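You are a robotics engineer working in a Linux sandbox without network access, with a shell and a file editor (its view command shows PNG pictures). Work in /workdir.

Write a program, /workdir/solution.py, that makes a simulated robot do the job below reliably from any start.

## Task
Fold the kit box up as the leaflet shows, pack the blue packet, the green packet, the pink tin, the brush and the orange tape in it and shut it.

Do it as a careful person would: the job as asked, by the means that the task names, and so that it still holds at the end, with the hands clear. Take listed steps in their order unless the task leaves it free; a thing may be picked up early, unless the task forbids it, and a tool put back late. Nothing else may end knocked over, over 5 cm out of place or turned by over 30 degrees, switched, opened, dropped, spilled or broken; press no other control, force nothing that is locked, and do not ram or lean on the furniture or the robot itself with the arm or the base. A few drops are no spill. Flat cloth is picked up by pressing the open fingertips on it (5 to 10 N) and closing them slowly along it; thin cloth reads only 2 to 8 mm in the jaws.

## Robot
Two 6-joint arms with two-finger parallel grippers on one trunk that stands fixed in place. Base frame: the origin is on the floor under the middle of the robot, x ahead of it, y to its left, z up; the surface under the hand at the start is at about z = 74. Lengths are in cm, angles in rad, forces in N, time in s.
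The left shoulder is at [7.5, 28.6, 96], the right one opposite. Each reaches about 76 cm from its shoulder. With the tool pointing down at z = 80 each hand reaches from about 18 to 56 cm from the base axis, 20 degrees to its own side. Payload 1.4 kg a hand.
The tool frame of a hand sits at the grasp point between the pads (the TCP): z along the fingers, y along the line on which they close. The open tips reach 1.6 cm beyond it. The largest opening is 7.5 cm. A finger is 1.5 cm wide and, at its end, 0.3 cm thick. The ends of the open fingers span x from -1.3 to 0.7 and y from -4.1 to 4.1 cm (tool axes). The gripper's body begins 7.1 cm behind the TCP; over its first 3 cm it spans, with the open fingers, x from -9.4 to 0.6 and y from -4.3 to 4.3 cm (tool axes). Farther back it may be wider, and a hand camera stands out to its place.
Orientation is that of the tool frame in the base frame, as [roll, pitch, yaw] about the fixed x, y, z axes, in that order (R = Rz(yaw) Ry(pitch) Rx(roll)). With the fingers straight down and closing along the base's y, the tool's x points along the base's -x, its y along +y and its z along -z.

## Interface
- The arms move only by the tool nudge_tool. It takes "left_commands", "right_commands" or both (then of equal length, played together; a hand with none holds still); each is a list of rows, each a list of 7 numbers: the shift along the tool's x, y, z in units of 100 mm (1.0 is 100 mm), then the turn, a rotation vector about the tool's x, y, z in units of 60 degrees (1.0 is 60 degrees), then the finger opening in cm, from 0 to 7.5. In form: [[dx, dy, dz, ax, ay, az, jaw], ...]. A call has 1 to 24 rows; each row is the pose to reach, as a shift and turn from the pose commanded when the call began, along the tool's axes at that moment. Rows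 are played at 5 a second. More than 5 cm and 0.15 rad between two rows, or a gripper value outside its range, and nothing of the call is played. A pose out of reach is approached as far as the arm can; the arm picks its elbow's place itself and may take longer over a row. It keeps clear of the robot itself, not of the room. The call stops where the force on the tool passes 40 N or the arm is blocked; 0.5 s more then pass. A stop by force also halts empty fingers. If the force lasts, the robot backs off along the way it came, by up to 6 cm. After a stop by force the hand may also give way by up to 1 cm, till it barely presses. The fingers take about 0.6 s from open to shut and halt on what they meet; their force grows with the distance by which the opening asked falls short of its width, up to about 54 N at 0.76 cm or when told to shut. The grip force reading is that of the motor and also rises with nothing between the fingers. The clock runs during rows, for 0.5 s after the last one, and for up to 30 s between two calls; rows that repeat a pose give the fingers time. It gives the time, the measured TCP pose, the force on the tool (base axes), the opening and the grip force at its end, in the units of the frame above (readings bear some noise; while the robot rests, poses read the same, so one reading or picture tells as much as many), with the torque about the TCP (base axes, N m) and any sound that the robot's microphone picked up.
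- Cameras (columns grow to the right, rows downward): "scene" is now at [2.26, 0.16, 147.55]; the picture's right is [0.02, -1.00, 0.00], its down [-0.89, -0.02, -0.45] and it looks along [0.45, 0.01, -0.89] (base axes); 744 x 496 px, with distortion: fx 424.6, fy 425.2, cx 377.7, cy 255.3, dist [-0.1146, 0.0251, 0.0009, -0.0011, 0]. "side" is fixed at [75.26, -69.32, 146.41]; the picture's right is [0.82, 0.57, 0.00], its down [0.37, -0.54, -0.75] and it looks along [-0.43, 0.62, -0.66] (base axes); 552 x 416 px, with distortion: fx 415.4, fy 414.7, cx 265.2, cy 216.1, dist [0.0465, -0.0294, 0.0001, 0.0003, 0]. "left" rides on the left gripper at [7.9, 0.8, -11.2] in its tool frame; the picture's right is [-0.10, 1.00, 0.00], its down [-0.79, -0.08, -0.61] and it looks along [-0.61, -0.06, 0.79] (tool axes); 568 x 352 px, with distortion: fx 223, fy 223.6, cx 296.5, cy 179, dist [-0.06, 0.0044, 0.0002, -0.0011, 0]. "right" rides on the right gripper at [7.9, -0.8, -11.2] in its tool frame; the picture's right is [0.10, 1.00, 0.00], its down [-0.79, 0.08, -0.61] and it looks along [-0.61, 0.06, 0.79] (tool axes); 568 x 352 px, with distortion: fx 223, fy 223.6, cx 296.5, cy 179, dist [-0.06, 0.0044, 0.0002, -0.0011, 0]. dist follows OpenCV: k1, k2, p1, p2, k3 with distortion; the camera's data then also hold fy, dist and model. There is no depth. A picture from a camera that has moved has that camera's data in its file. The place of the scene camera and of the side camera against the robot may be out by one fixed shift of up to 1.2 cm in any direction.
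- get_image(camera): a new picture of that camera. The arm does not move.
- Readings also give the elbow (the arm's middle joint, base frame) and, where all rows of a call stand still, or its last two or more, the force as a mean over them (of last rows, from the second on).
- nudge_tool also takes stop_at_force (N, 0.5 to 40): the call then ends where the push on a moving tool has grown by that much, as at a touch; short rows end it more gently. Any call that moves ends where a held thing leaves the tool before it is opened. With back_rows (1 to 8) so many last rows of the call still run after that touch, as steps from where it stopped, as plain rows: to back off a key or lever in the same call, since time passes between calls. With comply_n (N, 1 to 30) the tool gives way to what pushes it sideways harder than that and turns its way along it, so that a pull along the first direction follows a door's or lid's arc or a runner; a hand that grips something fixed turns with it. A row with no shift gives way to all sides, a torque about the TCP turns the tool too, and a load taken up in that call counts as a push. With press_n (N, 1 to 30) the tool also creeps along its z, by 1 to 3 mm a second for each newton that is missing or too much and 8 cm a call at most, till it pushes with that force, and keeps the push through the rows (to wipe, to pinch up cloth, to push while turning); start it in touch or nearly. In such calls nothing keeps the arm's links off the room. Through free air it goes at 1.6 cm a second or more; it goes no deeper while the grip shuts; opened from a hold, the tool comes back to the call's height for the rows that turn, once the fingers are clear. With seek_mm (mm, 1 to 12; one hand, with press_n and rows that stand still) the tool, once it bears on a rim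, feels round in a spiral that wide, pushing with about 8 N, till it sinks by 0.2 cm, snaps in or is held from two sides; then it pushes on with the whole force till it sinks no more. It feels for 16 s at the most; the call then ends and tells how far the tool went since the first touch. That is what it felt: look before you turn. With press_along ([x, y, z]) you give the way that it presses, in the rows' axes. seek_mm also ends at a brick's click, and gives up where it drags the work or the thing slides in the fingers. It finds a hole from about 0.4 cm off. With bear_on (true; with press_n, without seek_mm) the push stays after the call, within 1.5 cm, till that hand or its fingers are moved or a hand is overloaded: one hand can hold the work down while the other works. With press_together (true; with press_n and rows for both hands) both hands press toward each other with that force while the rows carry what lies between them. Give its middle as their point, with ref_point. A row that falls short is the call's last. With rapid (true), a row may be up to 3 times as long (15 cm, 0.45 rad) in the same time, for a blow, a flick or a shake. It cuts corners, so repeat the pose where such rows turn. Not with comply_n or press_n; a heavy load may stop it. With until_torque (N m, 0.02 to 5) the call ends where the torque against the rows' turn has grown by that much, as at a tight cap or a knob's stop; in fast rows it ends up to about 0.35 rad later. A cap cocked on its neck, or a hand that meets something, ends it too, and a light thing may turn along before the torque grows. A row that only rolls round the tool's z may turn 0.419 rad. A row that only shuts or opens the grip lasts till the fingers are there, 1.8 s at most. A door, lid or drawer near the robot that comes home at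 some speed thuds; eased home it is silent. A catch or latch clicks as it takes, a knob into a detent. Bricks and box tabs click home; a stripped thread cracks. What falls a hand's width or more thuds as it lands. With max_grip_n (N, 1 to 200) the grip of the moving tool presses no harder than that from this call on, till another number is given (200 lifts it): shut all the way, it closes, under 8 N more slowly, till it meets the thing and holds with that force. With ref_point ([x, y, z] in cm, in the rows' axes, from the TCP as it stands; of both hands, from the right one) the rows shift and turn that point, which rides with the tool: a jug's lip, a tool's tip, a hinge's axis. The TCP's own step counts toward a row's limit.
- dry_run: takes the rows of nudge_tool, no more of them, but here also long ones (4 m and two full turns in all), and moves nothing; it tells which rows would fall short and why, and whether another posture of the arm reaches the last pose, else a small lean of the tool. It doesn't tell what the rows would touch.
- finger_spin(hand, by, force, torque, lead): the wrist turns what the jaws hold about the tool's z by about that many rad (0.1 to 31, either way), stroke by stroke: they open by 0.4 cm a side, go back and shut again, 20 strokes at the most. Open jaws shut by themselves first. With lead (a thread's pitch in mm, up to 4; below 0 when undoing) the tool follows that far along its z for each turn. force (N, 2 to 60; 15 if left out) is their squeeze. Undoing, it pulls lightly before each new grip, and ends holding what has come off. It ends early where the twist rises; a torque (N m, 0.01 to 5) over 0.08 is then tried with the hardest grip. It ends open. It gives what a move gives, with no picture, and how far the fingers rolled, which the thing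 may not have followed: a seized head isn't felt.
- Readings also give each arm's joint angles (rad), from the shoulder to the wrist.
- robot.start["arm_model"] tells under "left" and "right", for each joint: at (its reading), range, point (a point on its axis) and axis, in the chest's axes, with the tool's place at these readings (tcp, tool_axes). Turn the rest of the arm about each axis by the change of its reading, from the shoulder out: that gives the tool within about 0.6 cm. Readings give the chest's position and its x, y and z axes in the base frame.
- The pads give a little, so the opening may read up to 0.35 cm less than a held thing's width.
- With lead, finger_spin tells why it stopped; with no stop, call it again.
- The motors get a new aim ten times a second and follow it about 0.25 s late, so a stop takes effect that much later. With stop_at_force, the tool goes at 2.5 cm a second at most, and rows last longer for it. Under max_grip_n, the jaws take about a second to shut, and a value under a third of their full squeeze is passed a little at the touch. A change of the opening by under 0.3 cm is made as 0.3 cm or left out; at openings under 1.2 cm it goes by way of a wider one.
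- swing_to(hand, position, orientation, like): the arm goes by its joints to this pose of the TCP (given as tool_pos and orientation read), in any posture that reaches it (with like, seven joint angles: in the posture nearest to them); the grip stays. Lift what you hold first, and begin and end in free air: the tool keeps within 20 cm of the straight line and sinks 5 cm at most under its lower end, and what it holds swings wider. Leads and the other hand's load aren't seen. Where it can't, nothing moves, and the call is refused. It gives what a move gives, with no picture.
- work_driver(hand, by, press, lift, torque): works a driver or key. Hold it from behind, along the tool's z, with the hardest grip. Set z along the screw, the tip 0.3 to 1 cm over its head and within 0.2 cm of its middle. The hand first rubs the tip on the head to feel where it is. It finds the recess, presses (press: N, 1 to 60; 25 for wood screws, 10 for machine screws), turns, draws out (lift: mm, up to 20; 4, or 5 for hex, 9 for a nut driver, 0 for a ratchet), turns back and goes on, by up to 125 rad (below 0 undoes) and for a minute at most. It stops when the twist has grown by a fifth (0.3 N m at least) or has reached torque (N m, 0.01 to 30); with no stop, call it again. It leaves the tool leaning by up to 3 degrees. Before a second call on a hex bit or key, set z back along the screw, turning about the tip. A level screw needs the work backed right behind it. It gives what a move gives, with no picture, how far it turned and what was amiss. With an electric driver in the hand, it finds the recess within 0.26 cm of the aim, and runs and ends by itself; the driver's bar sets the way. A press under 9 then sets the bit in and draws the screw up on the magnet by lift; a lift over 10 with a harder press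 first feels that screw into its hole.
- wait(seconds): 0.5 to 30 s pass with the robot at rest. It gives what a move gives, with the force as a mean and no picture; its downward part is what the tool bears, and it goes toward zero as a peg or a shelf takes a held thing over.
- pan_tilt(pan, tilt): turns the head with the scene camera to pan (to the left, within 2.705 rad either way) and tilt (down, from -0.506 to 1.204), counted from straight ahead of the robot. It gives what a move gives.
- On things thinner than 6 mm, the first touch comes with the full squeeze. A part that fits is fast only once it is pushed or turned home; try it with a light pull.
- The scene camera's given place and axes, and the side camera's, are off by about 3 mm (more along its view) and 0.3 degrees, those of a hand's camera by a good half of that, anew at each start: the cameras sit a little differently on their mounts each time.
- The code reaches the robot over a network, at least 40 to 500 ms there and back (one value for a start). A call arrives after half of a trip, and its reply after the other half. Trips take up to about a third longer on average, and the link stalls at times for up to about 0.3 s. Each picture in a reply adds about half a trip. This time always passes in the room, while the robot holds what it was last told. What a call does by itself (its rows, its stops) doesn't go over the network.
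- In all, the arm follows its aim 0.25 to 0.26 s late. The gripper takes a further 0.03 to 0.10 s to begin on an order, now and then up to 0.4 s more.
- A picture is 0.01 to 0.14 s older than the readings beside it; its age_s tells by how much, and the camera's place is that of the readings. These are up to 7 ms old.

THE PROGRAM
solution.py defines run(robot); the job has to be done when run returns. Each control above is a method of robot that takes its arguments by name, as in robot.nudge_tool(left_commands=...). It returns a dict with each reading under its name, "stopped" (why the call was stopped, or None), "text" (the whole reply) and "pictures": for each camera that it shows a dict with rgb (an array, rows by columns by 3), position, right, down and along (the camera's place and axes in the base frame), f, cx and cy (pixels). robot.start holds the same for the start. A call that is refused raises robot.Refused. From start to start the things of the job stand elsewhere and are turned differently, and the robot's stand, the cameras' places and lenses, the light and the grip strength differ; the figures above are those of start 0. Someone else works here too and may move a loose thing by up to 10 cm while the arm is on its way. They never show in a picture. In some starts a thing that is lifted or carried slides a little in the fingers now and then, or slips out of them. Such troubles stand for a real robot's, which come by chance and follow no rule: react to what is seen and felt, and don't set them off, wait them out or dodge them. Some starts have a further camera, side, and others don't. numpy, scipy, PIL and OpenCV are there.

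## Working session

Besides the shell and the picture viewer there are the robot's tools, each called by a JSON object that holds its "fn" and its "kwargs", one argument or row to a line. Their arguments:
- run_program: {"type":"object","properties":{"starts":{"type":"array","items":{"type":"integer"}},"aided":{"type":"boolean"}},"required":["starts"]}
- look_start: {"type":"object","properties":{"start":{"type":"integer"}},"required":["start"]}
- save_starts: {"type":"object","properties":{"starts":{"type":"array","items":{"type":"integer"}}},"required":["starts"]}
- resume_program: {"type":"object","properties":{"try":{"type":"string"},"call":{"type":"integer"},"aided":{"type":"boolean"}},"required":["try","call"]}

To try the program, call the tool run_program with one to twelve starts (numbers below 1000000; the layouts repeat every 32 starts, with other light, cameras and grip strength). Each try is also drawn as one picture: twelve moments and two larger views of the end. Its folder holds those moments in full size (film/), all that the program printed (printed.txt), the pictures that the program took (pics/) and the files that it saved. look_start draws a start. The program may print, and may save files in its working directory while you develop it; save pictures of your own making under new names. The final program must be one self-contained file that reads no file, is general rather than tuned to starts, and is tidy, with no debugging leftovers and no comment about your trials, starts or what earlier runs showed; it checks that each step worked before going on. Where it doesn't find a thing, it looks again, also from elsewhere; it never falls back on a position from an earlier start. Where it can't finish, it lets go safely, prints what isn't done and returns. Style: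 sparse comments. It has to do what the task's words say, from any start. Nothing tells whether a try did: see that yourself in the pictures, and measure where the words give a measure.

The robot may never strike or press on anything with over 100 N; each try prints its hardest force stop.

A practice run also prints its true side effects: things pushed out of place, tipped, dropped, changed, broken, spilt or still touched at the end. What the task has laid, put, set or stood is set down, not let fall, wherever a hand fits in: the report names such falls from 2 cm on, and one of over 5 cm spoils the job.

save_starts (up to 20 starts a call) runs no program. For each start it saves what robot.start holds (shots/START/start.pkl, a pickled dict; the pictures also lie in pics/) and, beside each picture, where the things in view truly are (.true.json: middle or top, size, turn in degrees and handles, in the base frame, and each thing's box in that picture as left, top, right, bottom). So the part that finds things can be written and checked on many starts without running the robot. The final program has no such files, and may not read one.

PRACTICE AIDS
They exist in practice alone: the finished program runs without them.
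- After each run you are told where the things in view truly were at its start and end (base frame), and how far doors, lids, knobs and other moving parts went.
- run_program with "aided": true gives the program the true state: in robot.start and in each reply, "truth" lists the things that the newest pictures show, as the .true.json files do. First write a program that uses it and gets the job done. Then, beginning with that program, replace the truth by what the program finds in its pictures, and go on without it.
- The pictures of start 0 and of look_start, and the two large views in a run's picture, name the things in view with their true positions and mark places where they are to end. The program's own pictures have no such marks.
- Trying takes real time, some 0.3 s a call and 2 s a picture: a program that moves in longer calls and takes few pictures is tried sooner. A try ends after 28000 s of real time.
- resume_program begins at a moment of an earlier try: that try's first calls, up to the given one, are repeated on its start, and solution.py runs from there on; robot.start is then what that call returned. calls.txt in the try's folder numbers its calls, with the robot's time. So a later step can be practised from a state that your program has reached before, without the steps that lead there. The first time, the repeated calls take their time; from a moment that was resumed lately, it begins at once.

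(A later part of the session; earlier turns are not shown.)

```bash
cd /workdir; cat src/e_rig.py src/x_aid.py src/x_main.py; cat /tmp/lg.sh
```

```text
# ---------------------------------------------------------------- moving

def badness(margins):
    return np.exp(-margins.clip(-20)).sum(1) + 25 * (margins.min(1) < 0)


class Plan:
    """The alternative of a stroke that a hand is to play."""

    def __init__(self, arm, stroke, i, score, margin):
        self.arm, self.hand, self.stroke = arm, arm.name, stroke.only([i])
        self.keys, self.index, self.score, self.margin = stroke.keys(i), stroke.index[i], score, margin

    def balls(self):
        return self.stroke.balls(self.arm.side)[0]


class Rig:
    """Both arms: playing waypoints, choosing among strokes and travelling clear of things."""

    def __init__(self, robot):
        self.robot = robot
        self.arms = {hand: Arm(hand, robot.start) for hand in HANDS}
        self.room, self.box = Room(), None
        self.random = np.random.default_rng(0)
        self.clicked, self.last, self.failures, self.cramped = False, None, [], False

    def note(self, reply):
        for arm in self.arms.values():
            arm.read(reply)
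        self.clicked |= 'click' in reply['text']
        return reply

    def play(self, arm, aims, jaws, hold=1, may_slip=0, **options):
        rows = []
        for aim, last, jaw in zip(aims, [arm.cmd] + aims, jaws):
            (p0, R0), (p1, R1) = arm.fk(last)[:2], arm.fk(aim)[:2]
            n = int(max(norm(p1 - p0) / 4.5, norm(logr(R0.T @ R1)) / .135)) + 1
            rows += [(last + (aim - last) * i / n, float(np.clip(jaw, 0, 7.5))) for i in range(1, n + 1)]
        rows += rows[-1:] * hold
        for i in range(0, len(rows), 24):
            (p0, R0), commands = arm.aim, []
            for arm.cmd, arm.jaw in rows[i:i + 24]:
                p, R = arm.aim = arm.fk(arm.cmd)[:2]
                commands.append([*(R0.T @ (p - p0) / 10), *(logr(R0.T @ R) / (60 * DEG)), arm.jaw])
            reply = self.note(self.robot.nudge_tool(**{arm.name + '_commands': commands}, **options))
            slip = re.search(r'row (\d+).*left the tool', reply['stopped'] or '')
            if slip and may_slip:
                other, rest = self.arms[OTHER[arm.name]], rows[min(i + int(slip[1]), len(rows) - 1):]
                holding = other.cmd
                for each in self.arms.values():
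                    each.cmd, each.aim = each.q, each.fk(each.q)[:2]
                self.play(other, [holding], [other.jaw], 0, may_slip - 1)
                return self.play(arm, *map(list, zip(*rest)), 0, may_slip - 1, **options)
            if reply['stopped']:
                for each in self.arms.values():
                    each.lose_track(each.q)
                raise Trouble(f"the {arm.name} arm {reply['stopped']}")
            short = re.search(r'out of reach[^:]*: row (\d+)', reply['text'])
            if short:
                arm.lose_track(rows[i + int(short[1]) - 1][0])
                raise Trouble(f'the {arm.name} arm fell short')

    def move(self, arm, keys, step=2., **options):
        """Go through waypoints in straight lines."""
        theta, (p0, R0), push0, jaw0 = arm.way, arm.planned(), arm.force, arm.jaw
        track, jaws = [], []
        for p, R, jaw, force, moment in keys:
            push, turn = np.r_[force, moment], logr(R0.T @ R)
            n = int(max(norm(p - p0) / step, norm(turn) / min(.11, step * .06), norm(force - push0[:3]) / 4)) + 1
            for t in np.arange(1, n + 1) / n:
                Rt = R0 @ rotv(turn * t)
                theta = arm.ik(p0 + (p - p0) * t - Rt @ TIP, Rt, theta)[0]
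                track.append((theta, push0 + (push - push0) * t))
                jaws.append(jaw0 + (jaw - jaw0) * t if jaw > 0 else 0.)
            p0, R0, push0, jaw0 = p, R, push, jaw
        self.play(arm, arm.commands(track), jaws, **options)

    def settle(self, arm, waypoint, bias, limit):
        """Go to a waypoint against an unknown load; gives how far beyond it the arm had to aim."""
        for again in range(4):
            self.move(arm, [key(waypoint[0] + bias, *waypoint[1:])], step=1.)
            better = np.clip(bias + waypoint[0] - arm.pose()[0], -limit, limit)
            if norm(better - bias) < .25:
                break
            bias = better
        return bias

    def touch(self, arm, tip, R, jaw):
        """Feel for the table and lift just clear of it; gives how much higher than expected it was met."""
        for level in (.4, 0, -.4, -.8, -1.2):
            self.move(arm, [key(tip + level * EZ, R, jaw)], step=.25)
            met = arm.pose()[0]
            if met[2] > tip[2] + level + .3 or arm.felt()[2] < -7:
                break
        self.move(arm, [key(met + .35 * EZ, R, jaw)])
        return met[2] - tip[2]

    def grip(self, arm, jaw, force=200, hold=2, may_slip=0):
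        self.play(arm, [arm.cmd], [jaw], hold, may_slip, max_grip_n=force)
        return arm.width

    def obstacles(self, skip=()):
        points = [self.box.world(self.box.raised(skip))] if self.box else []
        return np.vstack(points + [self.room.loose(skip)])

    def shunned(self, hand, stroke):
        """What it costs each alternative to resemble one that has failed."""
        return sum(4 * np.exp(-norm(stroke.tip[:, 0] - f.keys[0][0]) / 4 - norm(norm(stroke.R[:, 0] - f.keys[0][1])) / .4)
                   for f in self.failures if f.hand == hand)

    def choose(self, stroke, points=None, others=None, hands=HANDS, paired=False):
        """The best alternative of a stroke, by its margins to the arm's limits and to things."""
        best = None
        for hand in hands:
            arm, s = self.arms[hand], stroke
            tip, R, twist = strained(s.tip, s.R, s.force)
            q, spare = posture(arm.side, s.tip, s.R)[:2]
            jump = abs(np.diff(q, axis=1)).max((1, 2), initial=0)
            M = np.c_[np.minimum(spare, posture(arm.side, tip, R)[1]).min(1) - 1, (.22 - twist.max(1)) * 40, (1.3 - jump) * 6,
                      2 * floor_gap(s.tip, s.R, s.jaw).min(1), self.room.footing(s.tip, s.R, s.jaw, s.force)]
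            cost = s.cost + self.shunned(hand, s)
            rank = badness(M) + cost
            order = np.argsort(rank)
            for first in range(0, len(order), 250):
                keep = order[first:first + 250]
                if best and rank[keep[0]] > min(best.score, 30):
                    break
                part = s.only(keep)
                balls = part.balls(arm.side)
                planned = balls[:, :s.tip.shape[1]]
                margins = [M[keep], 2 * plate_gap(balls).min(1) - .4, self.room.gap(planned).min(1),
                           planned[..., len(BALLS):, 2].min((1, 2)) - TABLE - 5]
                if points is not None:
                    margins.append(2 * hand_gap(part.tip, part.R, part.jaw, points).min(1))
                if paired:
                    margins.append(np.min([arm_gap(balls[:, k], other) for k, other in enumerate(others[:s.tip.shape[1]])], 0) - 2.5)
                elif others is not None:
                    margins.append(arm_gap(balls, others).min(1) - 3)
                margins = np.column_stack(margins)
                score = badness(margins) + cost[keep]
                i = score.argmin()
                if best is None or score[i] < best.score:
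                    best = Plan(arm, part, i, score[i], margins[i].min())
                    best.margins = margins[i]
        return best

    def clearances(self, arm, q, jaw, points, carried):
        tip, R = tip_pose(arm.side, q)
        forearm = posture(arm.side, tip, R)[2]
        balls = covering(tip, R, jaw, forearm)
        low = np.minimum(floor_gap(tip, R, jaw), tip[..., 2] - abs(R[..., 2, 1]) * jaw / 2 - TABLE)
        gaps = [plate_gap(balls) + 1, self.room.gap(balls), arm_gap(balls, self.arms[OTHER[arm.name]].balls()) - 2,
                low - 1 - carried, hand_gap(tip - carried * EZ, R, jaw, points), hand_gap(tip, R, jaw, points),
                np.maximum(norm(forearm[..., :2] - vec(2, 0)) - 12, 10 - forearm[..., 0]).min(-1)]
        return np.stack(gaps, -1)

    def travel(self, arm, goal, carried=0., speed=.13):
        """Go by the joints to a waypoint, round whatever is in the way."""
        if abs(arm.q - arm.cmd).max() > .08:
            self.regain(arm)
        tip, R, jaw = goal[:3]
        start, end = arm.way, arm.ik(tip - R @ TIP, R, posture(arm.side, tip, R)[0])[0]
        wide, points = max(jaw, arm.width), self.obstacles()
        ends = self.clearances(arm, np.array([start, end]), wide, points, carried)

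        def samples(route):
            legs = [np.linspace(a, b, int(abs(b - a).max() / speed) + 2)[1:] for a, b in zip(route, route[1:])]
            return np.vstack(legs)

        def lifted(q, by):
            return q - by * vec(0, 1, 0, -.5, 0, 0)

        best = None
        for attempt in range(120):
            if attempt < 4:
                by = .12 * attempt
                route = [start, lifted(start, by), lifted(end, by), end] if by else [start, end]
            else:
                noise = self.random.normal(size=(2, 6)) * vec(.2, .2, .2, .3, .3, .3) * min(2., attempt / 30)
                share = self.random.uniform(0, .4, 2)
                vias = np.array([start + (end - start) * share[0], end + (start - end) * share[1]])
                route = [start, *np.clip(lifted(vias, self.random.uniform(0, .45)) + noise, LOW + .1, HIGH - .1), end]
            q = samples(route)
            need = np.minimum.reduce([np.full((len(q), 1), 2.) + 0 * ends[0]] +
                                     [e - .2 + 3 * abs(q - at).max(1)[:, None] for e, at in zip(ends, (start, end))])
            slack = (self.clearances(arm, q, wide, points, carried) - need).min()
            if best is None or slack > best[0]:
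                best = slack, q
            if slack > 0:
                break
        if best[0] < -1.2:
            raise Cramped(f'no free way for the {arm.name} arm')
        self.play(arm, arm.commands([(q, np.zeros(6)) for q in best[1]]), [jaw] * len(best[1]))

    def park(self, arm, others=None):
        """Draw an arm back, clear of where the other one is and is going."""
        turn, reach = grid((-10, 5, 20, 35, 50), (21, 26))
        out = along(np.cos(turn * DEG), EX) + along(arm.side * np.sin(turn * DEG), EY)
        stroke = Stroke([key(vec(6, 30 * arm.side, 97) + along(reach, out), frame(.2 * out - EZ, -out), arm.jaw)],
                        cost=abs(turn - 35) / 50 + reach / 100)
        there = self.arms[OTHER[arm.name]].balls()
        plan = self.choose(stroke, others=there if others is None else np.vstack([there, others]), hands=[arm.name])
        if norm(arm.planned()[0] - plan.keys[0][0]) > 1:
            self.travel(arm, plan.keys[0])

    def begin(self, plan):
        self.park(self.arms[OTHER[plan.hand]], plan.balls())
        self.last = plan
        self.travel(plan.arm, plan.keys[0])

    def regain(self, arm):
        """Command the pose where the arm is, so that the commanded pose is known again."""
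        q, (p, R) = arm.q.copy(), arm.fk(arm.q)[:2]
        self.note(self.robot.swing_to(hand=arm.name, position=list(p), like=list(np.insert(q, 2, 0)),
                                      orientation=list(Rotation.from_matrix(R).as_euler('xyz'))))
        arm.lose_track(q)
        arm.lost = False

    def withdraw(self, arm):
        """Let go, back away from the work and take up the thread after a stop."""
        for attempt in range(3):
            try:
                tip, R = arm.pose()
                jaw = 7.5 if arm.width > .5 else 3.
                if tip[2] < TABLE + 20 and attempt < 2:
                    self.move(arm, [key(tip, R, arm.jaw)])
                    self.grip(arm, jaw)
                    back, up, inward = grid((0, 2, 4.5), (0, 3, 6), (0, 3, 6))
                    away = tip - along(back, R[:, 2])
                    end = away + along(up, EZ) + along(inward, unit((vec(6, 30 * arm.side, 0) - tip) * vec(1, 1, 0)))
                    stroke = Stroke([key(away, R, jaw), key(end, R, jaw)], cost=9 - back - .7 * up + .2 * inward)
                    self.move(arm, self.choose(stroke, others=self.arms[OTHER[arm.name]].balls(), hands=[arm.name]).keys)
                if arm.lost:
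                    self.regain(arm)
                return
            except (Trouble, self.robot.Refused):
                continue

import pickle, os, glob, time
np.set_printoptions(precision=1, suppress=True, linewidth=200)
import builtins
def print(*a):
    with open('log.txt', 'a') as f: builtins.print(*a, file=f)
TRUE = {'front': 'front wall', 'top': 'wall top', 'inner': 'inner wall', 'back': 'back wall', 'lid': 'lid', 'flap': 'lid flap'}
for _t, _w in (('+', 'right'), ('-', 'left')):
    TRUE.update({'side' + _t: _w + ' side', 'front ear' + _t: _w + ' front ear', 'back ear' + _t: _w + ' back ear', 'wing' + _t: _w + ' lid wing'})
SHORT = {n: ''.join(w[0] for w in n.split())+(n[-1] if n[-1] in '+-' else n[1:3]) for n in TRUE}


SEEN = {}


class Spy:
    def __init__(s, robot):
        s.r, s.start, s.Refused, s.n, s.T, s.clock, s.fresh = robot, robot.start, robot.Refused, 0, {}, robot.start['clock'], {}
        s.take(robot.start)

    def take(s, r):
        s.clock = r.get('clock', s.clock)
        s.P = (getattr(s, 'P', None) if 'P' in s.__dict__ else [])[-3:] + [(c, {**{k: v for k, v in p.items() if k != 'rgb'}, 'n': s.n}) for c, p in (r.get('pictures') or {}).items()]
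        for t in r.get('truth', []): s.T[t['name']] = t; s.fresh[t['name']] = s.n

    def __getattr__(s, name):
        def call(**k):
            r = getattr(s.r, name)(**k); s.n += 1; s.take(r)
            if name == 'nudge_tool':
                s.reply = r
                odd = [l for l in r['text'].split('\n') if not l.startswith(('left_', 'right_', 'chest', 'head', 'clock', 'truth', 'stops so far')) and 'joints allow' not in l and l]
                if odd: print('   ', s.n, ' / '.join(odd)[:400])
            return r
        return call

    def pics(s, n): return dict(s.P[-n:])

    def angles(s):
        A = {n: s.T['kit box ' + w]['now'] for n, w in TRUE.items() if 'kit box ' + w in s.T}
        if 'lid' in A and 'centre' in s.T['kit box lid'] and s.fresh['kit box lid'] >= s.fresh.get('kit box back wall', -1) and s.T['kit box lid']['centre'][2] > 75:
            p = Box(s.pose()).local(vec(*s.T['kit box lid']['centre'])); l = A['lid'] * DEG
            A['back'] = (np.arctan2(p[2] - .15, p[1] - 9.15) - np.arctan2(8.68 * np.sin(l), 5.05 + 8.68 * np.cos(l))) / DEG
        return A

    def pose(s):
        b = s.T['kit box']; return vec(*b['centre'][:2], b['yaw'] * DEG)


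class Dev:
    def log(self, what, plan, *more):
        if what == 'rise': return more[0] and print('   rise %.2f' % more[0], more[1], more[2])
        if what in ("up", "stroke", "again", "rock", "tuck"): T = self.robot.angles(); return print(self.robot.n, what, *[round(float(m), 2) if isinstance(m, float) else m for m in more], "f%.0f t%.1f s%.1f" % (T["front"], T["top"], T["top"] + T["inner"]) if "top" in T and "inner" in T and "front" in T else "")
        T, E = self.robot.angles(), dict(self.box.angle)
        if not T: T = E
        for X in (T, E):
            if 'top' in X and 'inner' in X: X['inner'] += X['top']
        new = [n for n, a in T.items() if n in E and (abs(a - SEEN.get(n, (0, 0))[0]) > 2.5 or abs(E[n] - SEEN.get(n, (0, 0))[1]) > 4)]
        A = ' '.join('%s %.0f%s%.0f' % (SHORT[n], E[n], '/' if self.robot.n - self.robot.fresh.get('kit box ' + TRUE[n], 0) < 4 else '~', T[n]) for n in new)
        SEEN.update({n: (T[n], E[n]) for n in new})
        p = self.box.pose / vec(1, 1, DEG); e = p - self.robot.pose() / vec(1, 1, DEG) if 'kit box' in self.robot.T else 0 * p; e[2] = wrap(e[2], 360)
        print('%d %.0fs' % (self.robot.n, self.robot.clock), what, plan and '%s m%.1f' % (plan.hand[0], plan.margin), *[round(float(m), 2) if isinstance(m, float) else m for m in more],
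              '|', p.round(), e if abs(e / (1, 1, 4)).max() > .3 else '', 'sh%.2f' % self.share if self.share < .8 else '', A)

    def play(self, arm, aims, jaws, *more, **options):
        try:
            return super().play(arm, aims, jaws, *more, **options)
        finally:
            r = self.robot.reply; F = np.array(r[arm.name + '_contact_force'])
            if norm(F) > 15 or norm(arm.force[:3]) > 10:
                with open('forces.txt', 'a') as f: builtins.print(self.robot.n, arm.name[0], 'plan', arm.force[:3], 'read', F, 'felt', arm.felt(), 'q', arm.q, 'tip', arm.pose()[0], 'z', arm.pose()[1][:, 2], 'w %.1f' % arm.width, r['stopped'] or '', file=f)

    def glance(self, hand=None, shift=1.5, learn=False):
        D = dict(arms={h: dict(a.__dict__) for h, a in self.arms.items()}, prior=(self.box.pose.copy(), dict(self.box.angle)), doubt=dict(self.doubt), shift=shift, learn=learn,
                 error=self.error, spread=self.spread, room={k: v for k, v in self.room.__dict__.items() if k not in ('bare', 'maps')})
        ok = super().glance(hand, shift, learn)
        D.update(pics=self.robot.pics(len(self.views)), T=dict(self.robot.T), fresh=dict(self.robot.fresh), fit=(self.box.pose.copy(), dict(self.box.angle), self.share, ok), items=dict(self.room.items))
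        if not ok: print('   not seen', self.robot.n, '%.2f' % self.share)
        pickle.dump(D, open('look%04d.pkl' % self.robot.n, 'wb'))
        return ok

    def checkpoint(self, label):
        state = {k: v for k, v in self.__dict__.items() if k not in ('robot', 'arms', 'box', 'room', 'last', 'failures', 'views', 'cramped')}
        D = dict(state=state, arms={h: a.__dict__ for h, a in self.arms.items()}, box=self.box.__dict__, room={k: v for k, v in self.room.__dict__.items() if k != 'maps'}, T=self.robot.T, n=self.robot.n, label=label,
                 start={k: v for k, v in self.robot.start.items() if k != 'pictures'})
        self.note(self.robot.wait(seconds=.5)); D['n'] = self.robot.n; D['clock'] = self.robot.clock; D['tip'] = self.arms['left'].q.copy()
        if not os.environ.get('MOCK'): pickle.dump(D, open('/workdir/ck/%s_%s.pkl' % (os.path.basename(os.getcwd()), label), 'wb'))
        print('checkpoint', label, 'call', self.robot.n)


def resumed(Job, robot):
    spy = Spy(robot)
    if robot.start['clock'] < 1: return Job(spy), None
    for f in sorted(glob.glob('/workdir/ck/*.pkl'))[::-1]:
        D = pickle.load(open(f, 'rb'))
        if abs(D['clock'] - robot.start['clock']) < .06 and abs(np.array(robot.start['left_joint angles'])[JOINTS] - D['tip']).max() < .01:
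            spy.start = D['start']; job = Job(spy); job.__dict__.update(D['state']); job.box = Box(vec(0, 0, 0)); job.box.__dict__.update(D['box']); job.room.__dict__.update(D['room'])
            for h in HANDS: job.arms[h].__dict__.update(D['arms'][h])
            job.clicked |= D['state'].get('tucked', False); spy.T = {**D['T'], **spy.T}; spy.fresh = dict.fromkeys(spy.T, 0); spy.n = D['n']; print('resumed', f)
            return job, D['label']
    raise RuntimeError('no checkpoint %s' % robot.start['clock'])





def at_look(Job, robot, run, n, pressed=(), tucked=False):
    spy = Spy(robot); C = pickle.load(open('/workdir/ck/%s_cal.pkl' % run, 'rb')); D = pickle.load(open('/workdir/runs/%s/look%04d.pkl' % (run, n), 'rb'))
    spy.start = C['start']; job = Job(spy); job.__dict__.update(C['state']); job.room.__dict__.update(C['room']); job.room.__dict__.update(D['room']); job.room.items = dict(D['items'])
    job.box = Box(D['fit'][0]); job.box.angle = dict(D['fit'][1]); job.doubt = {k: min(v, 4.) for k, v in D['doubt'].items()}; job.pressed, job.clicked = set(pressed), tucked
    for h in HANDS: job.arms[h].__dict__.update(D['arms'][h])
    spy.T = {**D['T'], **spy.T}; spy.fresh = dict.fromkeys(spy.T, 0); spy.n = n
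    return job


def at_any(Job, robot, places, pressed=(), tucked=False):
    q = np.r_[np.array(robot.start['left_joint angles'])[JOINTS], np.array(robot.start['right_joint angles'])[JOINTS]]
    def off(place):
        D = pickle.load(open('/workdir/runs/%s/look%04d.pkl' % place, 'rb'))
        return abs(np.r_[D['arms']['left']['q'], D['arms']['right']['q']] - q).max()
    place = min(places, key=off); print('at', place, '%.3f' % off(place))
    return at_look(Job, robot, *place, pressed, tucked)


class Trial(Dev, Job):
    pass


def run(robot):
    job, at = resumed(Trial, robot)
    def cal():
        job.find_blank(); job.calibrate(); r = job.room
        job.log('cal', None, vec(r.near, r.far, r.right, r.left), r.leaflet / vec(1, 1, DEG), {n[:5]: round(float(norm(p[:2] - job.robot.T[n]['centre'][:2])), 1) if n in job.robot.T else 0 for n, p in r.items.items()})
    steps = [('cal', cal)] + job.fold_up() + [('pack', job.pack_all), ('shut', job.shut)]
    first = [n for n, f in steps].index(at) + 1 if at else 0
    for n, f in steps[first:]:
        try: f()
        except Exception:
            import traceback; print(traceback.format_exc()[-900:]); return
        job.checkpoint(n)
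    job.stand_back(); print('cpu %.0f' % time.process_time())
#!/bin/bash
grep -v '^    [0-9]* stopped' runs/$1/log.txt | sed -e 's/ (the readings are from after the stop); the commanded pose is now the measured one//; s/; the commanded pose is now the measured one//; s/the force on the tool passed its limit at//; s/  */ /g; s/\[ /[/g; s/\. / /g' | cut -c1-${2:-170}
```

```bash
cd /workdir; cat src/i_pack.py src/j_shut.py; /tmp/lg.sh 122_start61 | tail -25;  /tmp/lg.sh 122_start48 | tail -25
```

```text
# ---------------------------------------------------------------- packing

SLOTS = {'blue packet': (-5, 3.9), 'green packet': (5.25, 3.9), 'pink tin': (3.6, -3), 'brush': (.25, 3.9), 'orange tape': (-3.6, -3)}


def across(name, yaw, rock, roll):
    """Tool orientations that close across an item, and the fingertips' offsets from the middle of its foot."""
    turn, rock, roll = grid(np.arange(0, 360, 15 if ITEMS[name][0] == ITEMS[name][1] else 180), rock, roll)
    R = spin(EZ, yaw + turn * DEG) @ spin(EY, rock * DEG) @ spin(EX, roll * DEG) @ frame(-EZ, EX)
    low = .3 + .65 * abs(R[:, 2, 0]) + ITEMS[name][1] / 2 * abs(R[:, 2, 1])
    return R, along(low, EZ) + .6 * R[:, :, 2] * vec(1, 1, 0), rock, roll


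def pick_stroke(name, pose, rock):
    R, offset, rock, roll = across(name, pose[2], [rock], (-10, 0, 10))
    tip, jaw = vec(*pose[:2], TABLE) + offset, min(7.5, ITEMS[name][1] + 2.6)
    above = tip + along(8.5 - offset[:, 2], EZ) - 3 * R[:, :, 2] * vec(1, 1, 0)
    keys = [key(above, R, jaw), key(tip + 2.5 * EZ, R, jaw), key(tip + along(1.3 * abs(R[:, 2, 1]), EZ), R, jaw), key(tip, R, ITEMS[name][1])]
    return Stroke(keys + [key(above, R, ITEMS[name][1])], abs(roll) / 6 + abs(rock - 8) / 25)


def place_stroke(name, held, hand=0):
    R, offset, rock, roll = across(name, np.pi / 2, held + vec(-10, 0, 10), [0])
    tip, jaw = vec(*SLOTS[name], CARD) + offset, ITEMS[name][1] + .9
    above = tip + along(8.5 - offset[:, 2], EZ)
    keys = [key(above, R, jaw), key(tip + 2.5 * EZ, R, jaw), key(tip, R, jaw, -1.5 * EZ), key(above, R, jaw)]
    return Stroke(keys, abs(rock - held) / 8, hand)


def drag_stroke(start, ends, cost):
    """The shut fingers press on an item and draw it along."""
    tools = leanings(60, 15, 8)
    i, j = (a.astype(int) for a in grid(range(len(tools)), range(len(ends))))
    R, pull = tools[i], unit(ends[j] - start)
    offset = 1.8 * EZ + along(.65 * np.clip(8 * R[:, 2, 0], -1, 1), R[:, :, 0]) - .3 * pull
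    start, end, force = start + offset, ends[j] + offset, 2 * pull - 4.5 * EZ
    keys = [key(start + 6 * EZ - 4 * R[:, :, 2] * vec(1, 1, 0), R), key(start + .8 * EZ, R), key(start, R, 0, -4.5 * EZ), key(end, R, 0, force)]
    return Stroke(keys + [key(end, R), key(end + 6 * EZ, R)], cost[j] + 2 * (1 + R[:, 2, 2]))


class Packer(Folder):
    """Puts the items into the open box."""

    def footprint(self, name):
        return self.box.local(self.room.top(name, self.room.items[name]))

    def packed(self, name):
        if name not in self.contents():
            return False
        u, v = self.footprint(name).T[:2]
        return abs(u).max() < 8.9 and -6.4 < v.min() and v.max() < 8.7

    def spot_with_hand(self, names):
        self.room.items.update({name: pose for name, pose in self.room.spot(self.views[1], self.box, self.random).items() if name in names})

    def seek(self, name):
        """Look for an item with the head, and then with the hands."""
        self.room.items.pop(name, None)
        self.review()
        for x, y in zip(*grid((36, 52), (38, -38, 10, -10))):
            if name in self.room.items:
                return
            arm = self.arms['left' if y > 0 else 'right']
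            self.viewpoint(arm, vec(x, y, TABLE + 20))
            self.glance(arm.name, 3)
            self.spot_with_hand(set(ITEMS) - set(self.room.items))
        if name not in self.room.items:
            raise Trouble(f'the {name} is not found')

    def sight(self, plan, name):
        """Go above an item and look at it from there; gives how far it is from where it was."""
        self.begin(plan)
        was = self.room.items.pop(name)
        self.look(plan.hand)
        self.spot_with_hand([name])
        if name not in self.room.items:
            self.room.items[name] = was
            raise Trouble(f'the {name} is not under the hand')
        pose = self.room.items[name]
        pose[2] = was[2] + wrap(pose[2] - was[2], np.pi) * (ITEMS[name][0] > ITEMS[name][1])
        return norm((pose - was) * vec(1, 1, 6))

    def drag(self, name):
        """Draw an item to where it is easy to take, or to its place if it lies in the box."""
        start = vec(*self.room.items[name][:2], TABLE)
        if name in self.contents():
            ends, cost = self.box.world(vec(*SLOTS[name], 0))[None], np.zeros(1)
        else:
            way, far = grid(np.arange(16) * np.pi / 8, (5, 9, 14, 19))
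            ends = start + along(far * np.cos(way), EX) + along(far * np.sin(way), EY)
            things = np.vstack([self.box.world(self.box.rims()), self.room.loose([name])])[:, :2]
            gaps = norm(np.linspace(start, ends, 5)[1:, :, None, :2] - things).min(-1) - ITEMS[name][0] / 2
            reach = np.hypot(ends[:, 0] - 6, abs(ends[:, 1]) - 30)
            cost = (np.exp(1 - gaps / 1.5).clip(0, 9).sum(0) + np.exp((reach - 48) / 7) + np.exp((28 - reach) / 3) + far / 20
                    + 99 * (self.room.rim_gap(ends) < 6))
            ends, cost = ends[np.argsort(cost)[:5]], np.sort(cost)[:5]
        plan = self.choose(drag_stroke(start, ends, cost), self.obstacles([name]))
        if plan.margin < -.6:
            raise Trouble(f'the {name} is out of reach')
        if self.sight(plan, name) < 4:
            shift = vec(*self.room.items[name][:2], TABLE) - start
            keys = [key(tip + shift, *rest) for tip, *rest in plan.keys]
            self.move(plan.arm, keys[:3], step=1., hold=3)
            self.move(plan.arm, keys[3:], step=1.)
            self.seek(name)
        self.log('drag', plan, name, self.room.items[name])

    def carry(self, name, pick, rock):
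        arm, width = pick.arm, ITEMS[name][1]
        keys = pick_stroke(name, self.room.items[name], rock).keys(pick.index)
        self.move(arm, keys[:3], step=1.5)
        held = self.grip(arm, 0, 18, hold=5)
        del self.room.items[name]
        if abs(held - width) > .9:
            raise Trouble(f'missed the {name}')
        self.room.handled.add(name)
        self.room.stowed.discard(name)
        self.move(arm, [key(*k[:2]) for k in keys[3:]], step=1.5)
        place = self.plan(place_stroke(name, rock), others=self.arms[OTHER[arm.name]].balls(), hands=[arm.name])
        self.park(self.arms[OTHER[arm.name]], place.balls())
        self.travel(arm, key(*place.keys[0][:2]), 4., .1)
        self.glance(arm.name)
        keys = self.again(place, place_stroke(name, rock))
        self.move(arm, [key(tip, R, 0, force) for tip, R, jaw, force, moment in keys[:3]], step=1.2)
        self.log('carry', pick, name, rock, place.margin, held, arm.width, self.box.local(arm.pose()[0]))
        if abs(arm.width - width) > .9:
            raise Trouble(f'lost the {name}')
        self.grip(arm, keys[3][2], hold=4)
        self.room.stowed.add(name)
        self.move(arm, keys[3:], step=1.5)
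        self.room.items[name] = vec(*self.box.world(vec(*SLOTS[name], 0))[:2], self.box.pose[2] + np.pi / 2)
        self.look(arm.name)
        self.spot_with_hand([name])

    def pack(self, name):
        def step():
            if name not in self.room.items or self.failures:
                self.seek(name)
            if self.packed(name):
                return
            options = []
            for hand, rock in [(hand, rock) for hand in HANDS for rock in (-12, 0, 12, 24, 34)]:
                pick = self.choose(pick_stroke(name, self.room.items[name], rock), self.obstacles([name]), hands=[hand])
                if pick.margin > -.2:
                    place = self.choose(place_stroke(name, rock).moved(*placement(self.box.pose)), self.obstacles([name]), hands=[hand])
                    options.append((pick.score + min(place.score, 30 - place.margin), place.margin, pick, rock))
            if not options:
                return self.drag(name)
            score, margin, pick, rock = min(options, key=lambda option: option[0])
            if margin < -.3:
                pose = self.box.pose
                self.suit(place_stroke(name, rock, pick.arm.side * np.sign(np.cos(pose[2]))))
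                if self.box.pose is not pose:
                    return
            if self.sight(pick, name) < 2:
                self.carry(name, pick, rock)
            self.log('packed', None, name, self.box.local(vec(*self.room.items[name][:2], 0))[:2])
        self.persist('packing the ' + name, lambda: self.packed(name), step, 9)

    def pack_all(self):
        for name in list(ITEMS) * 2:
            self.pack(name)

# ---------------------------------------------------------------- shutting

class Job(Packer):
    """Raises the lid and shuts it, its flap tucked in behind the front wall."""

    def slope(self):
        return self.box.angle['back'] + self.box.angle['lid']

    def lift_lid(self, clasp, hand):
        plan = self.plan(lift_stroke(self.box), family('back'), clasp.arm.balls(), [hand])
        plan, keys = self.bring(plan, lambda: lift_stroke(self.box))
        self.move(plan.arm, keys[:2])
        if self.grip(plan.arm, 0, 10, hold=4) < .08:
            raise Trouble('missed the wing')
        self.move(plan.arm, keys[2:8])
        self.move(plan.arm, keys[8:], max_grip_n=200)
        self.expect('back', self.box.angle['back'] + 9, 9)
        self.expect('lid', self.box.angle['lid'] + 4, 6)
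        self.look(hand)
        self.log('lifted', plan)

    def raise_lid(self):
        lid, wall, ajar = family('back'), family('front') + EARS[2:], Box(self.box.pose)
        ajar.angle.update(back=max(15., self.box.angle['back']), lid=self.box.angle['lid'])
        self.suit(lift_stroke(self.box), push_stroke(ajar), clasp_stroke(ajar))
        push, clasp = self.partners(lambda: push_stroke(ajar), lid, lambda: clasp_stroke(ajar), wall, True)
        clasp, holding = self.approach(lambda: clasp_stroke(self.box), wall, clasp, push.balls()[:1], [clasp.hand])
        self.move(clasp.arm, holding[:2])
        if self.grip(clasp.arm, 0, 14, hold=4) < .08:
            raise Trouble('missed the front wall')
        self.move(clasp.arm, holding[2:4])
        for attempt in range(3):
            if lid_end(self.box)[2] < 3.5:
                self.lift_lid(clasp, push.hand)
        if lid_end(self.box)[2] < 3:
            raise Trouble('the lid lies flat')
        push, keys = self.bring(self.plan(push_stroke(self.box), lid, clasp.balls(), [push.hand], True), lambda: push_stroke(self.box))
        holding = self.again(clasp, clasp_stroke(self.box))
        self.move(push.arm, keys[:3])
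        self.move(push.arm, keys[3:9])
        self.move(clasp.arm, holding[2:3])
        self.move(clasp.arm, [key(holding[2][0] + .6 * placement(self.box.pose)[0][:, 1], holding[2][1], 2.1), holding[8]], step=1.)
        self.move(push.arm, keys[9:10])
        self.move(clasp.arm, holding[10:])
        self.move(push.arm, keys[10:11])
        self.room.items = {}
        self.expect('back', 89, 2)
        self.expect('lid', 57, 6)
        self.look(clasp.hand)
        self.log('over', push)
        if self.slope() < 130:
            raise Trouble('the lid has fallen back')
        self.cap(clasp.arm, push.arm, keys[11:])

    def cap(self, arm, other, away=()):
        start, flap, v = self.slope() - 88, self.box.angle['flap'], placement(self.box.pose)[0][:, 1]

        def make():
            return cap_stroke(start, flap)

        there = other.balls()
        cap = self.choose(make().moved(*placement(self.box.pose)), None, [there] * 3 + [there + 99] * 9, [arm.name], True)
        self.last = cap
        self.travel(arm, cap.keys[0])
        self.move(arm, cap.keys[1:3], step=1.)
        if away:
            self.move(other, away)
        prop = self.plan(prop_stroke(), NAMES, cap.balls(), [other.name])
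        self.travel(other, prop.keys[0])
        self.expect('lid', max(start + 2, 64), 3)
        self.glance(other.name)
        self.log('took', cap)
        propping = self.again(prop, prop_stroke())
        self.move(other, propping[:4], step=1.)
        self.box.pose[:2] += (self.box.local(other.pose()[0])[1] - 9.7) * v[:2]
        keys, bias = self.again(cap, make()), np.zeros(3)
        for i in range(3, 8):
            bias = self.settle(arm, keys[i], bias, vec(3, 3, 1))
            self.log('cap', prop, i, bias, self.box.local(arm.pose()[0])[1:], self.box.local(keys[i][0])[1:])
        self.move(arm, keys[8:11], step=1.)
        self.move(arm, keys[11:])
        self.move(other, propping[4:])
        self.expect('back', 87, 2)
        self.expect('lid', 88, 10)
        self.expect('flap', 80, 20)
        self.look(arm.name)
        self.log('shut', None)

    def shut(self):
        def step():
            if self.box.angle['back'] < 25:
                for name in EARS[:2]:
                    self.fold_ear(name, 77)
            self.release()
            self.doubt.update(dict.fromkeys(WINGS + EARS, FIXED))
            if self.slope() < 130:
                return self.raise_lid()
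            cap = cap_stroke(self.slope() - 88, self.box.angle['flap'])
            self.suit(cap, prop_stroke())
            plan = self.plan(cap)
            self.park(self.arms[OTHER[plan.hand]], plan.balls())
            self.cap(plan.arm, self.arms[OTHER[plan.hand]])
        self.persist('shutting the lid', lambda: self.slope() > 174, step, 4, ['back', 'lid', 'flap'])
packing the pink tin: the right arm stopped in row 9 (right hand): 40 N
703 1488s review None | [44 -7 11.] [-0.3 0.3 0.6] 
packing the pink tin: the right arm stopped in row 9 (right hand): the arm was blocked
718 1512s review None | [44 -7 11.] [-0.3 0.3 0.6] w- 95/93
722 1519s packed None pink tin [18.5 -32 ] | [44 -7 11.] [-0.3 0.3 0.6] be+ 81~85
727 1530s packed None pink tin [18.7 -32.1] | [44 -7 11.] [-0.3 0.3 0.6] 
732 1540s packed None pink tin [18.7 -32.1] | [44 -7 11.] [-0.3 0.3 0.6] 
737 1551s packed None pink tin [18.5 -32.1] | [44 -7 11.] [-0.3 0.3 0.6] 
742 1562s packed None pink tin [18.6 -32.1] | [44 -7 11.] [-0.3 0.3 0.6] 
747 1574s packed None pink tin [18.7 -32.1] | [44 -7 11.] [-0.3 0.3 0.6] 
752 1586s packed None pink tin [18.6 -32.1] | [44 -7 11.] [-0.3 0.3 0.6] 
Traceback (most recent call last):
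 File "solution.py", line 2305, in run
 try: f()
 ~^^
 File "solution.py", line 2075, in pack_all
 self.pack(name)
 ~~~~~~~~~^^^^^^
 File "solution.py", line 2071, in pack
 self.persist('packing the ' + name, lambda: self.packed(name), step, 9)
 ~~~~~~~~~~~~^^^^^^^^^^^^^^^^^^^^^^^^^^^^^^^^^^^^^^^^^^^^^^^^^^^^^^^^^^^
 File "solution.py", line 1735, in persist
 raise Trouble(what + ' is not done')
<run_path>.Trouble: packing the pink tin is not done

823 1890s packed None pink tin [3.1 -2.7] | [46 -9 14.] [0.9 -0.5 -0.5] 
packing the brush: the brush is not under the hand
832 1912s review None | [46 -9 14.] [0.9 -0.6 -0.5] be+ 78/85
843 1941s drag l m1.7 brush [69.9 32.6 -1.7] | [46 -9 14.] [0.9 -0.6 -0.4] 
854 1970s drag l m1.7 brush [69.9 32.6 1.4] | [46 -9 14.] [0.9 -0.6 -0.5] be- 82/88
865 1999s drag l m1.7 brush [69.9 32.6 -4.9] | [46 -9 14.] [0.9 -0.6 -0.4] 
876 2028s drag l m1.7 brush [70 32.5 1.4] | [46 -9 14.] [1 -0.6 -0.4] 
887 2057s drag l m1.7 brush [70 32.6 1.4] | [46 -9 14.] [0.9 -0.6 -0.4] 
898 2086s drag l m1.7 brush [70 32.6 -1.7] | [46 -9 14.] [0.9 -0.6 -0.4] 
909 2114s drag l m1.7 brush [70 32.6 7.7] | [46 -9 14.] [0.9 -0.6 -0.4] 
920 2143s drag l m1.7 brush [70 32.6 1.4] | [46 -9 14.] [1 -0.6 -0.4] 
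Traceback (most recent call last):
 File "solution.py", line 2305, in run
 try: f()
 ~^^
 File "solution.py", line 2075, in pack_all
 self.pack(name)
 ~~~~~~~~~^^^^^^
 File "solution.py", line 2071, in pack
 self.persist('packing the ' + name, lambda: self.packed(name), step, 9)
 ~~~~~~~~~~~~^^^^^^^^^^^^^^^^^^^^^^^^^^^^^^^^^^^^^^^^^^^^^^^^^^^^^^^^^^^
 File "solution.py", line 1735, in persist
 raise Trouble(what + ' is not done')
<run_path>.Trouble: packing the brush is not done
```

```bash
cd /workdir; /tmp/lg.sh 122_start61 | grep -n -A14 'checkpoint wings' | tail -16;  /tmp/lg.sh 122_start48 | grep -A14 'checkpoint wings' | tail -16; head -3 runs/122_start61/log.txt runs/122_start48/log.txt | cut -c1-330; tail -8 runs/122_start61/forces.txt; cat src/d_room.py
```

```text
71:checkpoint wings call 651
72-663 1415s carry r m5.3 blue packet 12 1.12 4.48 4.48 [-5.5 4.2 1.4] | [54 -8 19.] [-0.1 0.6 1 ] 
73-667 1419s packed None blue packet [-6 4.5] | [54 -8 19.] [-0.1 0.6 0.7] 
74-677 1437s slide r m5.1 [54.1 -7.8 0.3] [44.1 -7.8 0.2] | [44 -7 11.] 
75-687 1460s carry r m3.9 green packet 12 0.29 3.92 3.92 [4.6 4.5 1.4] | [44 -7 11.] [-0.3 0.4 0.5] 
76-691 1464s packed None green packet [4.4 4.7] | [44 -7 10.] [-0.3 0.4 0.5] sh0.79 be- 84/88
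77-packing the pink tin: the right arm stopped in row 9 (right hand): 40 N
78-703 1488s review None | [44 -7 11.] [-0.3 0.3 0.6] 
79-packing the pink tin: the right arm stopped in row 9 (right hand): the arm was blocked
80-718 1512s review None | [44 -7 11.] [-0.3 0.3 0.6] w- 95/93
81-722 1519s packed None pink tin [18.5 -32 ] | [44 -7 11.] [-0.3 0.3 0.6] be+ 81~85
82-727 1530s packed None pink tin [18.7 -32.1] | [44 -7 11.] [-0.3 0.3 0.6] 
83-732 1540s packed None pink tin [18.7 -32.1] | [44 -7 11.] [-0.3 0.3 0.6] 
84-737 1551s packed None pink tin [18.5 -32.1] | [44 -7 11.] [-0.3 0.3 0.6] 
85-742 1562s packed None pink tin [18.6 -32.1] | [44 -7 11.] [-0.3 0.3 0.6] 
checkpoint wings call 753
764 1751s carry r m6.0 blue packet 24 0.12 4.46 4.46 [-5.4 4.5 0.7] | [56 -5 22.] [1 -0.6 -0.2] 
768 1756s packed None blue packet [-5.5 4.5] | [56 -5 22.] [1 -0.6 -0.2] 
773 1770s drag r m0.5 green packet [70.9 -33.4 -2 ] | [56 -5 22.] [1 -0.5 -0.1] 
783 1800s drag r m2.1 green packet [54.3 -26.9 1.1] | [56 -5 22.] [1 -0.5 -0.1] 
794 1823s slide r m4.3 [56.1 -5.4 0.4] [46.1 -8.4 0.2] | [46 -9 13.] [0.9 -0.4 -0.8] 
804 1848s carry r m5.4 green packet 24 0.9 3.92 3.92 [4.7 4.4 0.5] | [46 -9 13.] [0.9 -0.6 -0.6] 
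808 1854s packed None green packet [4.6 4.6] | [46 -9 13.] [1 -0.6 -0.5] fla 57~60
819 1885s carry r m4.7 pink tin 12 2.56 4.5 4.5 [3.3 -2.8 0.4] | [46 -9 13.] [1 -0.5 -0.6] 
823 1890s packed None pink tin [3.1 -2.7] | [46 -9 14.] [0.9 -0.5 -0.5] 
packing the brush: the brush is not under the hand
832 1912s review None | [46 -9 14.] [0.9 -0.6 -0.5] be+ 78/85
843 1941s drag l m1.7 brush [69.9 32.6 -1.7] | [46 -9 14.] [0.9 -0.6 -0.4] 
854 1970s drag l m1.7 brush [69.9 32.6 1.4] | [46 -9 14.] [0.9 -0.6 -0.5] be- 82/88
865 1999s drag l m1.7 brush [69.9 32.6 -4.9] | [46 -9 14.] [0.9 -0.6 -0.4] 
==> runs/122_start61/log.txt <==
42 63s cal None [ 33.5 103.8 -61.5  54.5] [74.3 -4.1 12.4] {'blue ': 0.8, 'green': 0.5, 'pink ': 1.1, 'orang': 0.9, 'brush': 1.1} | [ 52. -10.  15.] [-0.3  0.5  0.8]  
checkpoint cal call 43
55 81s slide r m0.7 [52.  -9.9  0.3] [54.  -6.9  0.3] | [54. -7. 15.] [-0.3  0.5  0.2] sh0.61 

==> runs/122_start48/log.txt <==
42 71s cal None [ 35.  106.5 -57.   60.5] [75.4  7.3  8.7] {'blue ': 1.1, 'green': 1.0, 'pink ': 1.0, 'orang': 1.7, 'brush': 1.3} | [ 52. -10.  22.] [ 1.  -0.4 -0.7]  
checkpoint cal call 43
52 87s slide r m5.0 [ 51.7 -10.2   0.4] [ 49.7 -13.2   0.4] | [ 51. -12.  23.] [ 0.9 -0.5 -0.3]  
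571 l plan [0. 0. 0.] read [-10.7   4.5  15.8] felt [ 7.2 -3.1 -8.1] q [ 0.3  0.5  2.9 -1.1  1.7  1.9] tip [38.  17.9 75.2] z [ 0.7 -0.1 -0.7] w 3.3 
584 l plan [  0.5  -3.  -28. ] read [ 0.5  0.6 26.4] felt [  2.2   0.4 -26.2] q [0.1 0.8 1.6 0.5 1.6 0.2] tip [46.3 25.5 73.7] z [ 0.1 -0.  -1. ] w 4.9 
585 l plan [  0.5  -3.  -28. ] read [-0.9  0.  26.6] felt [  2.2   0.4 -26.1] q [0.1 0.8 1.6 0.5 1.6 0.2] tip [46.2 25.5 73.7] z [ 0.1 -0.  -1. ] w 4.8 
587 l plan [ -1.    6.6 -22.6] read [-1.  -5.  18.9] felt [  0.8   9.4 -18.6] q [0.4 1.1 1.1 1.1 2.2 0.5] tip [46.1 25.5 75.2] z [ 0.   0.6 -0.8] w 3.9 
627 r plan [  0.   0. -16.] read [-0.3  0.8 23.1] felt [ -0.2  -0.8 -17.9] q [0.4 1.1 1.  1.1 1.6 1.7] tip [47.1 -4.  75.3] z [-0. -0. -1.] w 0.0 
632 l plan [ -1.9  -0.6 -13. ] read [ 2.1  1.6 16.4] felt [ -1.3  -0.6 -13.8] q [0.1 0.8 1.6 0.7 1.5 1.9] tip [50.9 20.9 74.3] z [ 0.  -0.1 -1. ] w 0.0 
641 r plan [  0.   0. -16.] read [-3.  -0.9 23.6] felt [ -0.3   0.4 -18.9] q [0.4 1.  1.3 0.7 1.3 0.2] tip [47.3 -4.4 75.4] z [ 0.1  0.3 -0.9] w 0.0 
646 l plan [  1.9   0.7 -13. ] read [-5.   0.9 13.9] felt [  2.6  -0.1 -10.7] q [ 0.6  0.8  1.7  0.6  1.6 -0.7] tip [39.7 13.3 74.4] z [ 0.  0. -1.] w 0.0 

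# ---------------------------------------------------------------- the table and what is on it

# length, width, height of the coloured part, tone
ITEMS = {'blue packet': (8., 4.5, 1.8, (-.3, .45)), 'green packet': (6.5, 4., 1.8, (-.26, -1.)), 'pink tin': (4.6, 4.6, .5, (.6, .3)),
         'brush': (8., 3., 1.8, (.12, -.2)), 'orange tape': (5., 5., 1.8, (.52, -.6))}
CELL, LEVEL = .25, TABLE + .9
CHART = np.stack(np.meshgrid(np.arange(10, 112, CELL), np.arange(-76, 76, CELL), 0., indexing='ij'), -1)[:, :, 0]
SHEET, SLOPE = (42.5, 31.5), 75 * DEG                    # the leaflet on its stand


def disc(radius):
    return cv2.getStructuringElement(cv2.MORPH_ELLIPSE, (2 * int(radius / CELL) + 1,) * 2)


def opened(chart, radius):
    return cv2.morphologyEx(np.float32(chart), cv2.MORPH_OPEN, disc(radius))


def closed(chart, radius):
    return cv2.morphologyEx(np.float32(chart), cv2.MORPH_CLOSE, disc(radius))


def on_sheet(across, up):
    return along(across, EY) + along(up, vec(np.cos(SLOPE), 0, np.sin(SLOPE)))


def placed(points, poses):
    return points @ np.swapaxes(spin(EZ, poses[..., 2]), -1, -2) + (poses * vec(1, 1, 0) + TABLE * EZ)[..., None, :]


def charted(view, points):
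    """The cells of the chart, as pixels, in front of which a view shows the points."""
    shadow = view.C + along((view.C[2] - LEVEL) / np.maximum(view.C[2] - points[..., 2], 1), points - view.C)
    return (shadow - CHART[0, 0])[..., 1::-1] / CELL


def girth(name, grow=0.):
    """Points round an item's foot."""
    length, width = ITEMS[name][:2]
    round_ = along(np.cos(np.arange(24) * np.pi / 12), EX) + along(np.sin(np.arange(24) * np.pi / 12), EY)
    return (round_ if length == width else round_ / abs(round_).max(1)[:, None]) * (vec(length, width, 0) / 2 + grow)


class Room:
    """The table's edges, the leaflet's pose and those of the items, as last seen."""

    def __init__(self):
        self.near, self.far, self.right, self.left = -99., 199., -199., 199.
        self.leaflet, self.items, self.handled, self.stowed = None, {}, set(), set()
        self.bare = np.zeros(CHART.shape[:2], np.uint8)

    def survey(self, view, random):
        self.bare |= opened(view.likeness(CHART + TABLE * EZ, 1) > .3, 1.) > 0
        count, labels, stats = cv2.connectedComponentsWithStats(self.bare)[:3]
        top = CHART[(stats[:, 4] > 1500)[labels] & (labels > 0)]
        if len(top) < 8000:
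            return False
        (self.near, self.right, _), (self.far, self.left, _) = np.percentile(top, (.05, 99.95), axis=0)

        w, (across, up) = SHEET[0] / 2, grid(np.linspace(-1, 1, 15), (.4, 1.2, 3, 7, 12, 18))
        edge, rise = grid((-1, 1), np.arange(1, 14))
        paper = np.vstack([on_sheet(across * (w - .5), up), on_sheet(edge * (w - 1.3), rise)])
        around = np.vstack([on_sheet(across * w, 0) - along(up / 4 + .3, EX), on_sheet(edge * (w + .7), rise)])

        def score(poses):
            seen = view.likeness(placed(paper, poses), 1)
            beside = view.likeness(placed(around, poses), 1)
            return beside.clip(-.3).sum(1) - np.maximum(seen, 3 * seen).sum(1) - 999 * (poses[:, 0] > self.far - 10)

        crowd = random.uniform((self.near + 20, self.right + w, -.4), (self.far - 10, self.left - w, .4), (1500, 3))
        pose, best = search(score, crowd, vec(1.5, 2, .06), random, 9)
        self.best = best
        if best > 150:
            self.leaflet = pose
        return self.leaflet is not None

    def evidence(self, view, box):
        """For each item a chart of what speaks for it (1) and against it (-1)."""
        pixels = view.pixels(CHART + LEVEL * EZ)
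        tone, light, free = pick(view.tone, pixels), pick(view.maps, pixels)[..., 2], pick(np.float32(~view.robot), pixels) > .9

        def behind(shapes):
            mask = np.zeros(light.shape, np.uint8)
            for corners in shapes:
                cv2.fillConvexPoly(mask, cv2.convexHull(np.round(charted(view, corners)).astype(np.int32)), 1)
            return cv2.dilate(mask, disc(.4)) > 0

        R, t = stacked_frames(box.pose, box.angles())
        panels = [panel.corners @ R.T + t for panel, R, t in zip(PANELS.values(), R[0], t[0])]
        free &= ~behind([np.maximum(corners, (0, -999, TABLE + 2.5)) for corners in panels if corners[:, 2].max() > TABLE + 3])
        x, y = CHART[..., 0], CHART[..., 1]
        around = behind([placed(on_sheet(*grid(vec(-.5, .5) * SHEET[0], (0, SHEET[1]))), self.leaflet)])
        around |= (x < self.near - 4) | (x > self.far) | (y < self.right) | (y > self.left)
        tones = np.vstack([[item[3] for item in ITEMS.values()], TONES * vec(1, 1.2, 1)[:, None]])
        off = dict(zip([*ITEMS, 'grey', 'card', 'table'], norm(tone - tones[:, None, None].astype(np.float32))))
        grey, brush = off.pop('grey'), off.pop('brush')
        signs = {name: np.clip((np.min([v for n, v in off.items() if n != name], 0) - off[name]) / .15, -1, 1) for name in off}
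        coloured = np.max([signs[name] for name in ITEMS if name in signs], 0) > 0
        bare = free & (off['table'] < .15)
        dark = np.median(light[bare]) - light if bare.any() else 0 * light
        ground = opened(light, .4)
        sunken = (closed(ground, 1.8) - ground) * ('brush' in self.handled)
        signs = {name: signs[name] * np.clip((grey - .08) / .12, 0, 1) for name in ITEMS if name in signs}
        signs = {name: np.maximum(sign, 2 * closed(sign > .1, 2.2) - 1) for name, sign in signs.items()}
        signs['brush'] = np.where(behind(panels), (sunken - .2) / .1, np.minimum((off['table'] - .19) / .07, (dark - .1) / .1)).clip(-1, 1)
        signs['brush'][(closed(coloured, 1.) > 0) | (x < self.near) | ('brush' in self.stowed) & ~behind(panels[:1])] = -1
        return {name: smooth(np.where(around, -1, sign) * free, 1.) for name, sign in signs.items()}

    def spot(self, view, box, random):
        """The poses of the items that a view shows well enough, on the table or on the card."""
        found = {}; self.misfit = {}; self.maps = self.evidence(view, box)
        for name, signs in self.maps.items():
            height = ITEMS[name][2]
            points = np.array([[girth(name, grow) + z * EZ for z in (1.8 - height, 1.8)] for grow in (-1, -.45, .45, .9)])

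            def marks(poses):
                seen = pick(signs, charted(view, placed(points.reshape(-1, 3), poses))).reshape(-1, *points.shape[:-1]).min(2)
                return seen[:, :2].mean((1, 2)), -seen[:, 2:].mean((1, 2))

            peaks, crowd = smooth(signs, 4) - smooth(signs, 12) / 2, []
            for k in range(4):
                i, j = np.unravel_index(peaks.argmax(), peaks.shape)
                crowd.append(CHART[i, j] + random.normal(size=(60, 3)) * vec(.8, .8, 3))
                peaks[max(i - 16, 0):i + 16, max(j - 16, 0):j + 16] = -9
            pose = search(lambda poses: np.average(marks(poses), 0, (3, 2)), np.vstack(crowd), vec(.5, .5, .15), random, 8)[0]
            self.misfit[name] = np.ravel(marks(pose[None])), pose
            inside, outside = marks(pose[None])
            if inside > .12 and outside > .35 and inside + outside > 1.05:
                found[name] = pose
        return found

    def gap(self, balls):
        """The gap between covered arms and the leaflet or the wall beside the table."""
        gaps = self.left - 2 - balls[..., 1]
        if self.leaflet is not None:
            R, t = placement(self.leaflet)
            x, y, z = np.moveaxis((balls - t) @ R, -1, 0)
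            beyond = np.stack([z * np.cos(SLOPE) - x * np.sin(SLOPE), abs(y) - SHEET[0] / 2, z - SHEET[1]], -1)
            gaps = np.minimum(gaps, norm(beyond.clip(0)) + np.minimum(beyond.max(-1), 0))
        return (gaps - RADII).min(-1) - .5

    def footing(self, tip, R, jaw, force):
        """How well the table bears fingertips that press down, or feel their way along it."""
        inside = tip[..., 0] - self.near - 1.5 - abs(R[..., 0, 1]) * jaw / 2
        return np.where((force[..., 2] < -2.5) & (tip[..., 2] < TABLE + 2.5), 2 * inside, 9).min(-1)

    def rim_gap(self, points):
        """How far points are inside the table's edges and in front of the leaflet."""
        R, t = placement(self.leaflet)
        (x, y), (ahead, aside) = points.T[:2], ((points - t) @ R).T[:2]
        return np.minimum.reduce([x - self.near, self.left - y, y - self.right, np.maximum(-ahead, abs(aside) - SHEET[0] / 2)])

    def top(self, name, pose):
        return placed(np.vstack([girth(name), 0 * EZ]) + 1.8 * EZ, pose)

    def loose(self, skip=()):
        return np.vstack([self.top(name, pose) for name, pose in self.items.items() if name not in skip] + [np.zeros((0, 3))])

    def poise(self, rims, pose, contents):
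        """How much nearer to the table's edge the box could safely lie."""
        return min(rims[:, 0].mean() - 6, pose[0] - (9 if contents else 6)) - self.near

    def fit(self, rims, contents):
        """How much room the box has to spare, on the table and among the things."""
        low, loose = rims[rims[:, 2] < TABLE + 2.5][::2, :2], self.loose(contents)[:, :2]
        berth = .8 + np.clip(5 - (loose[:, 0] - self.near), 0, 4)
        return min(self.rim_gap(np.maximum(rims, (self.near + 9, -999, 0))).min() - 1.5, (norm(low[:, None] - loose) - berth).min(initial=9))
```

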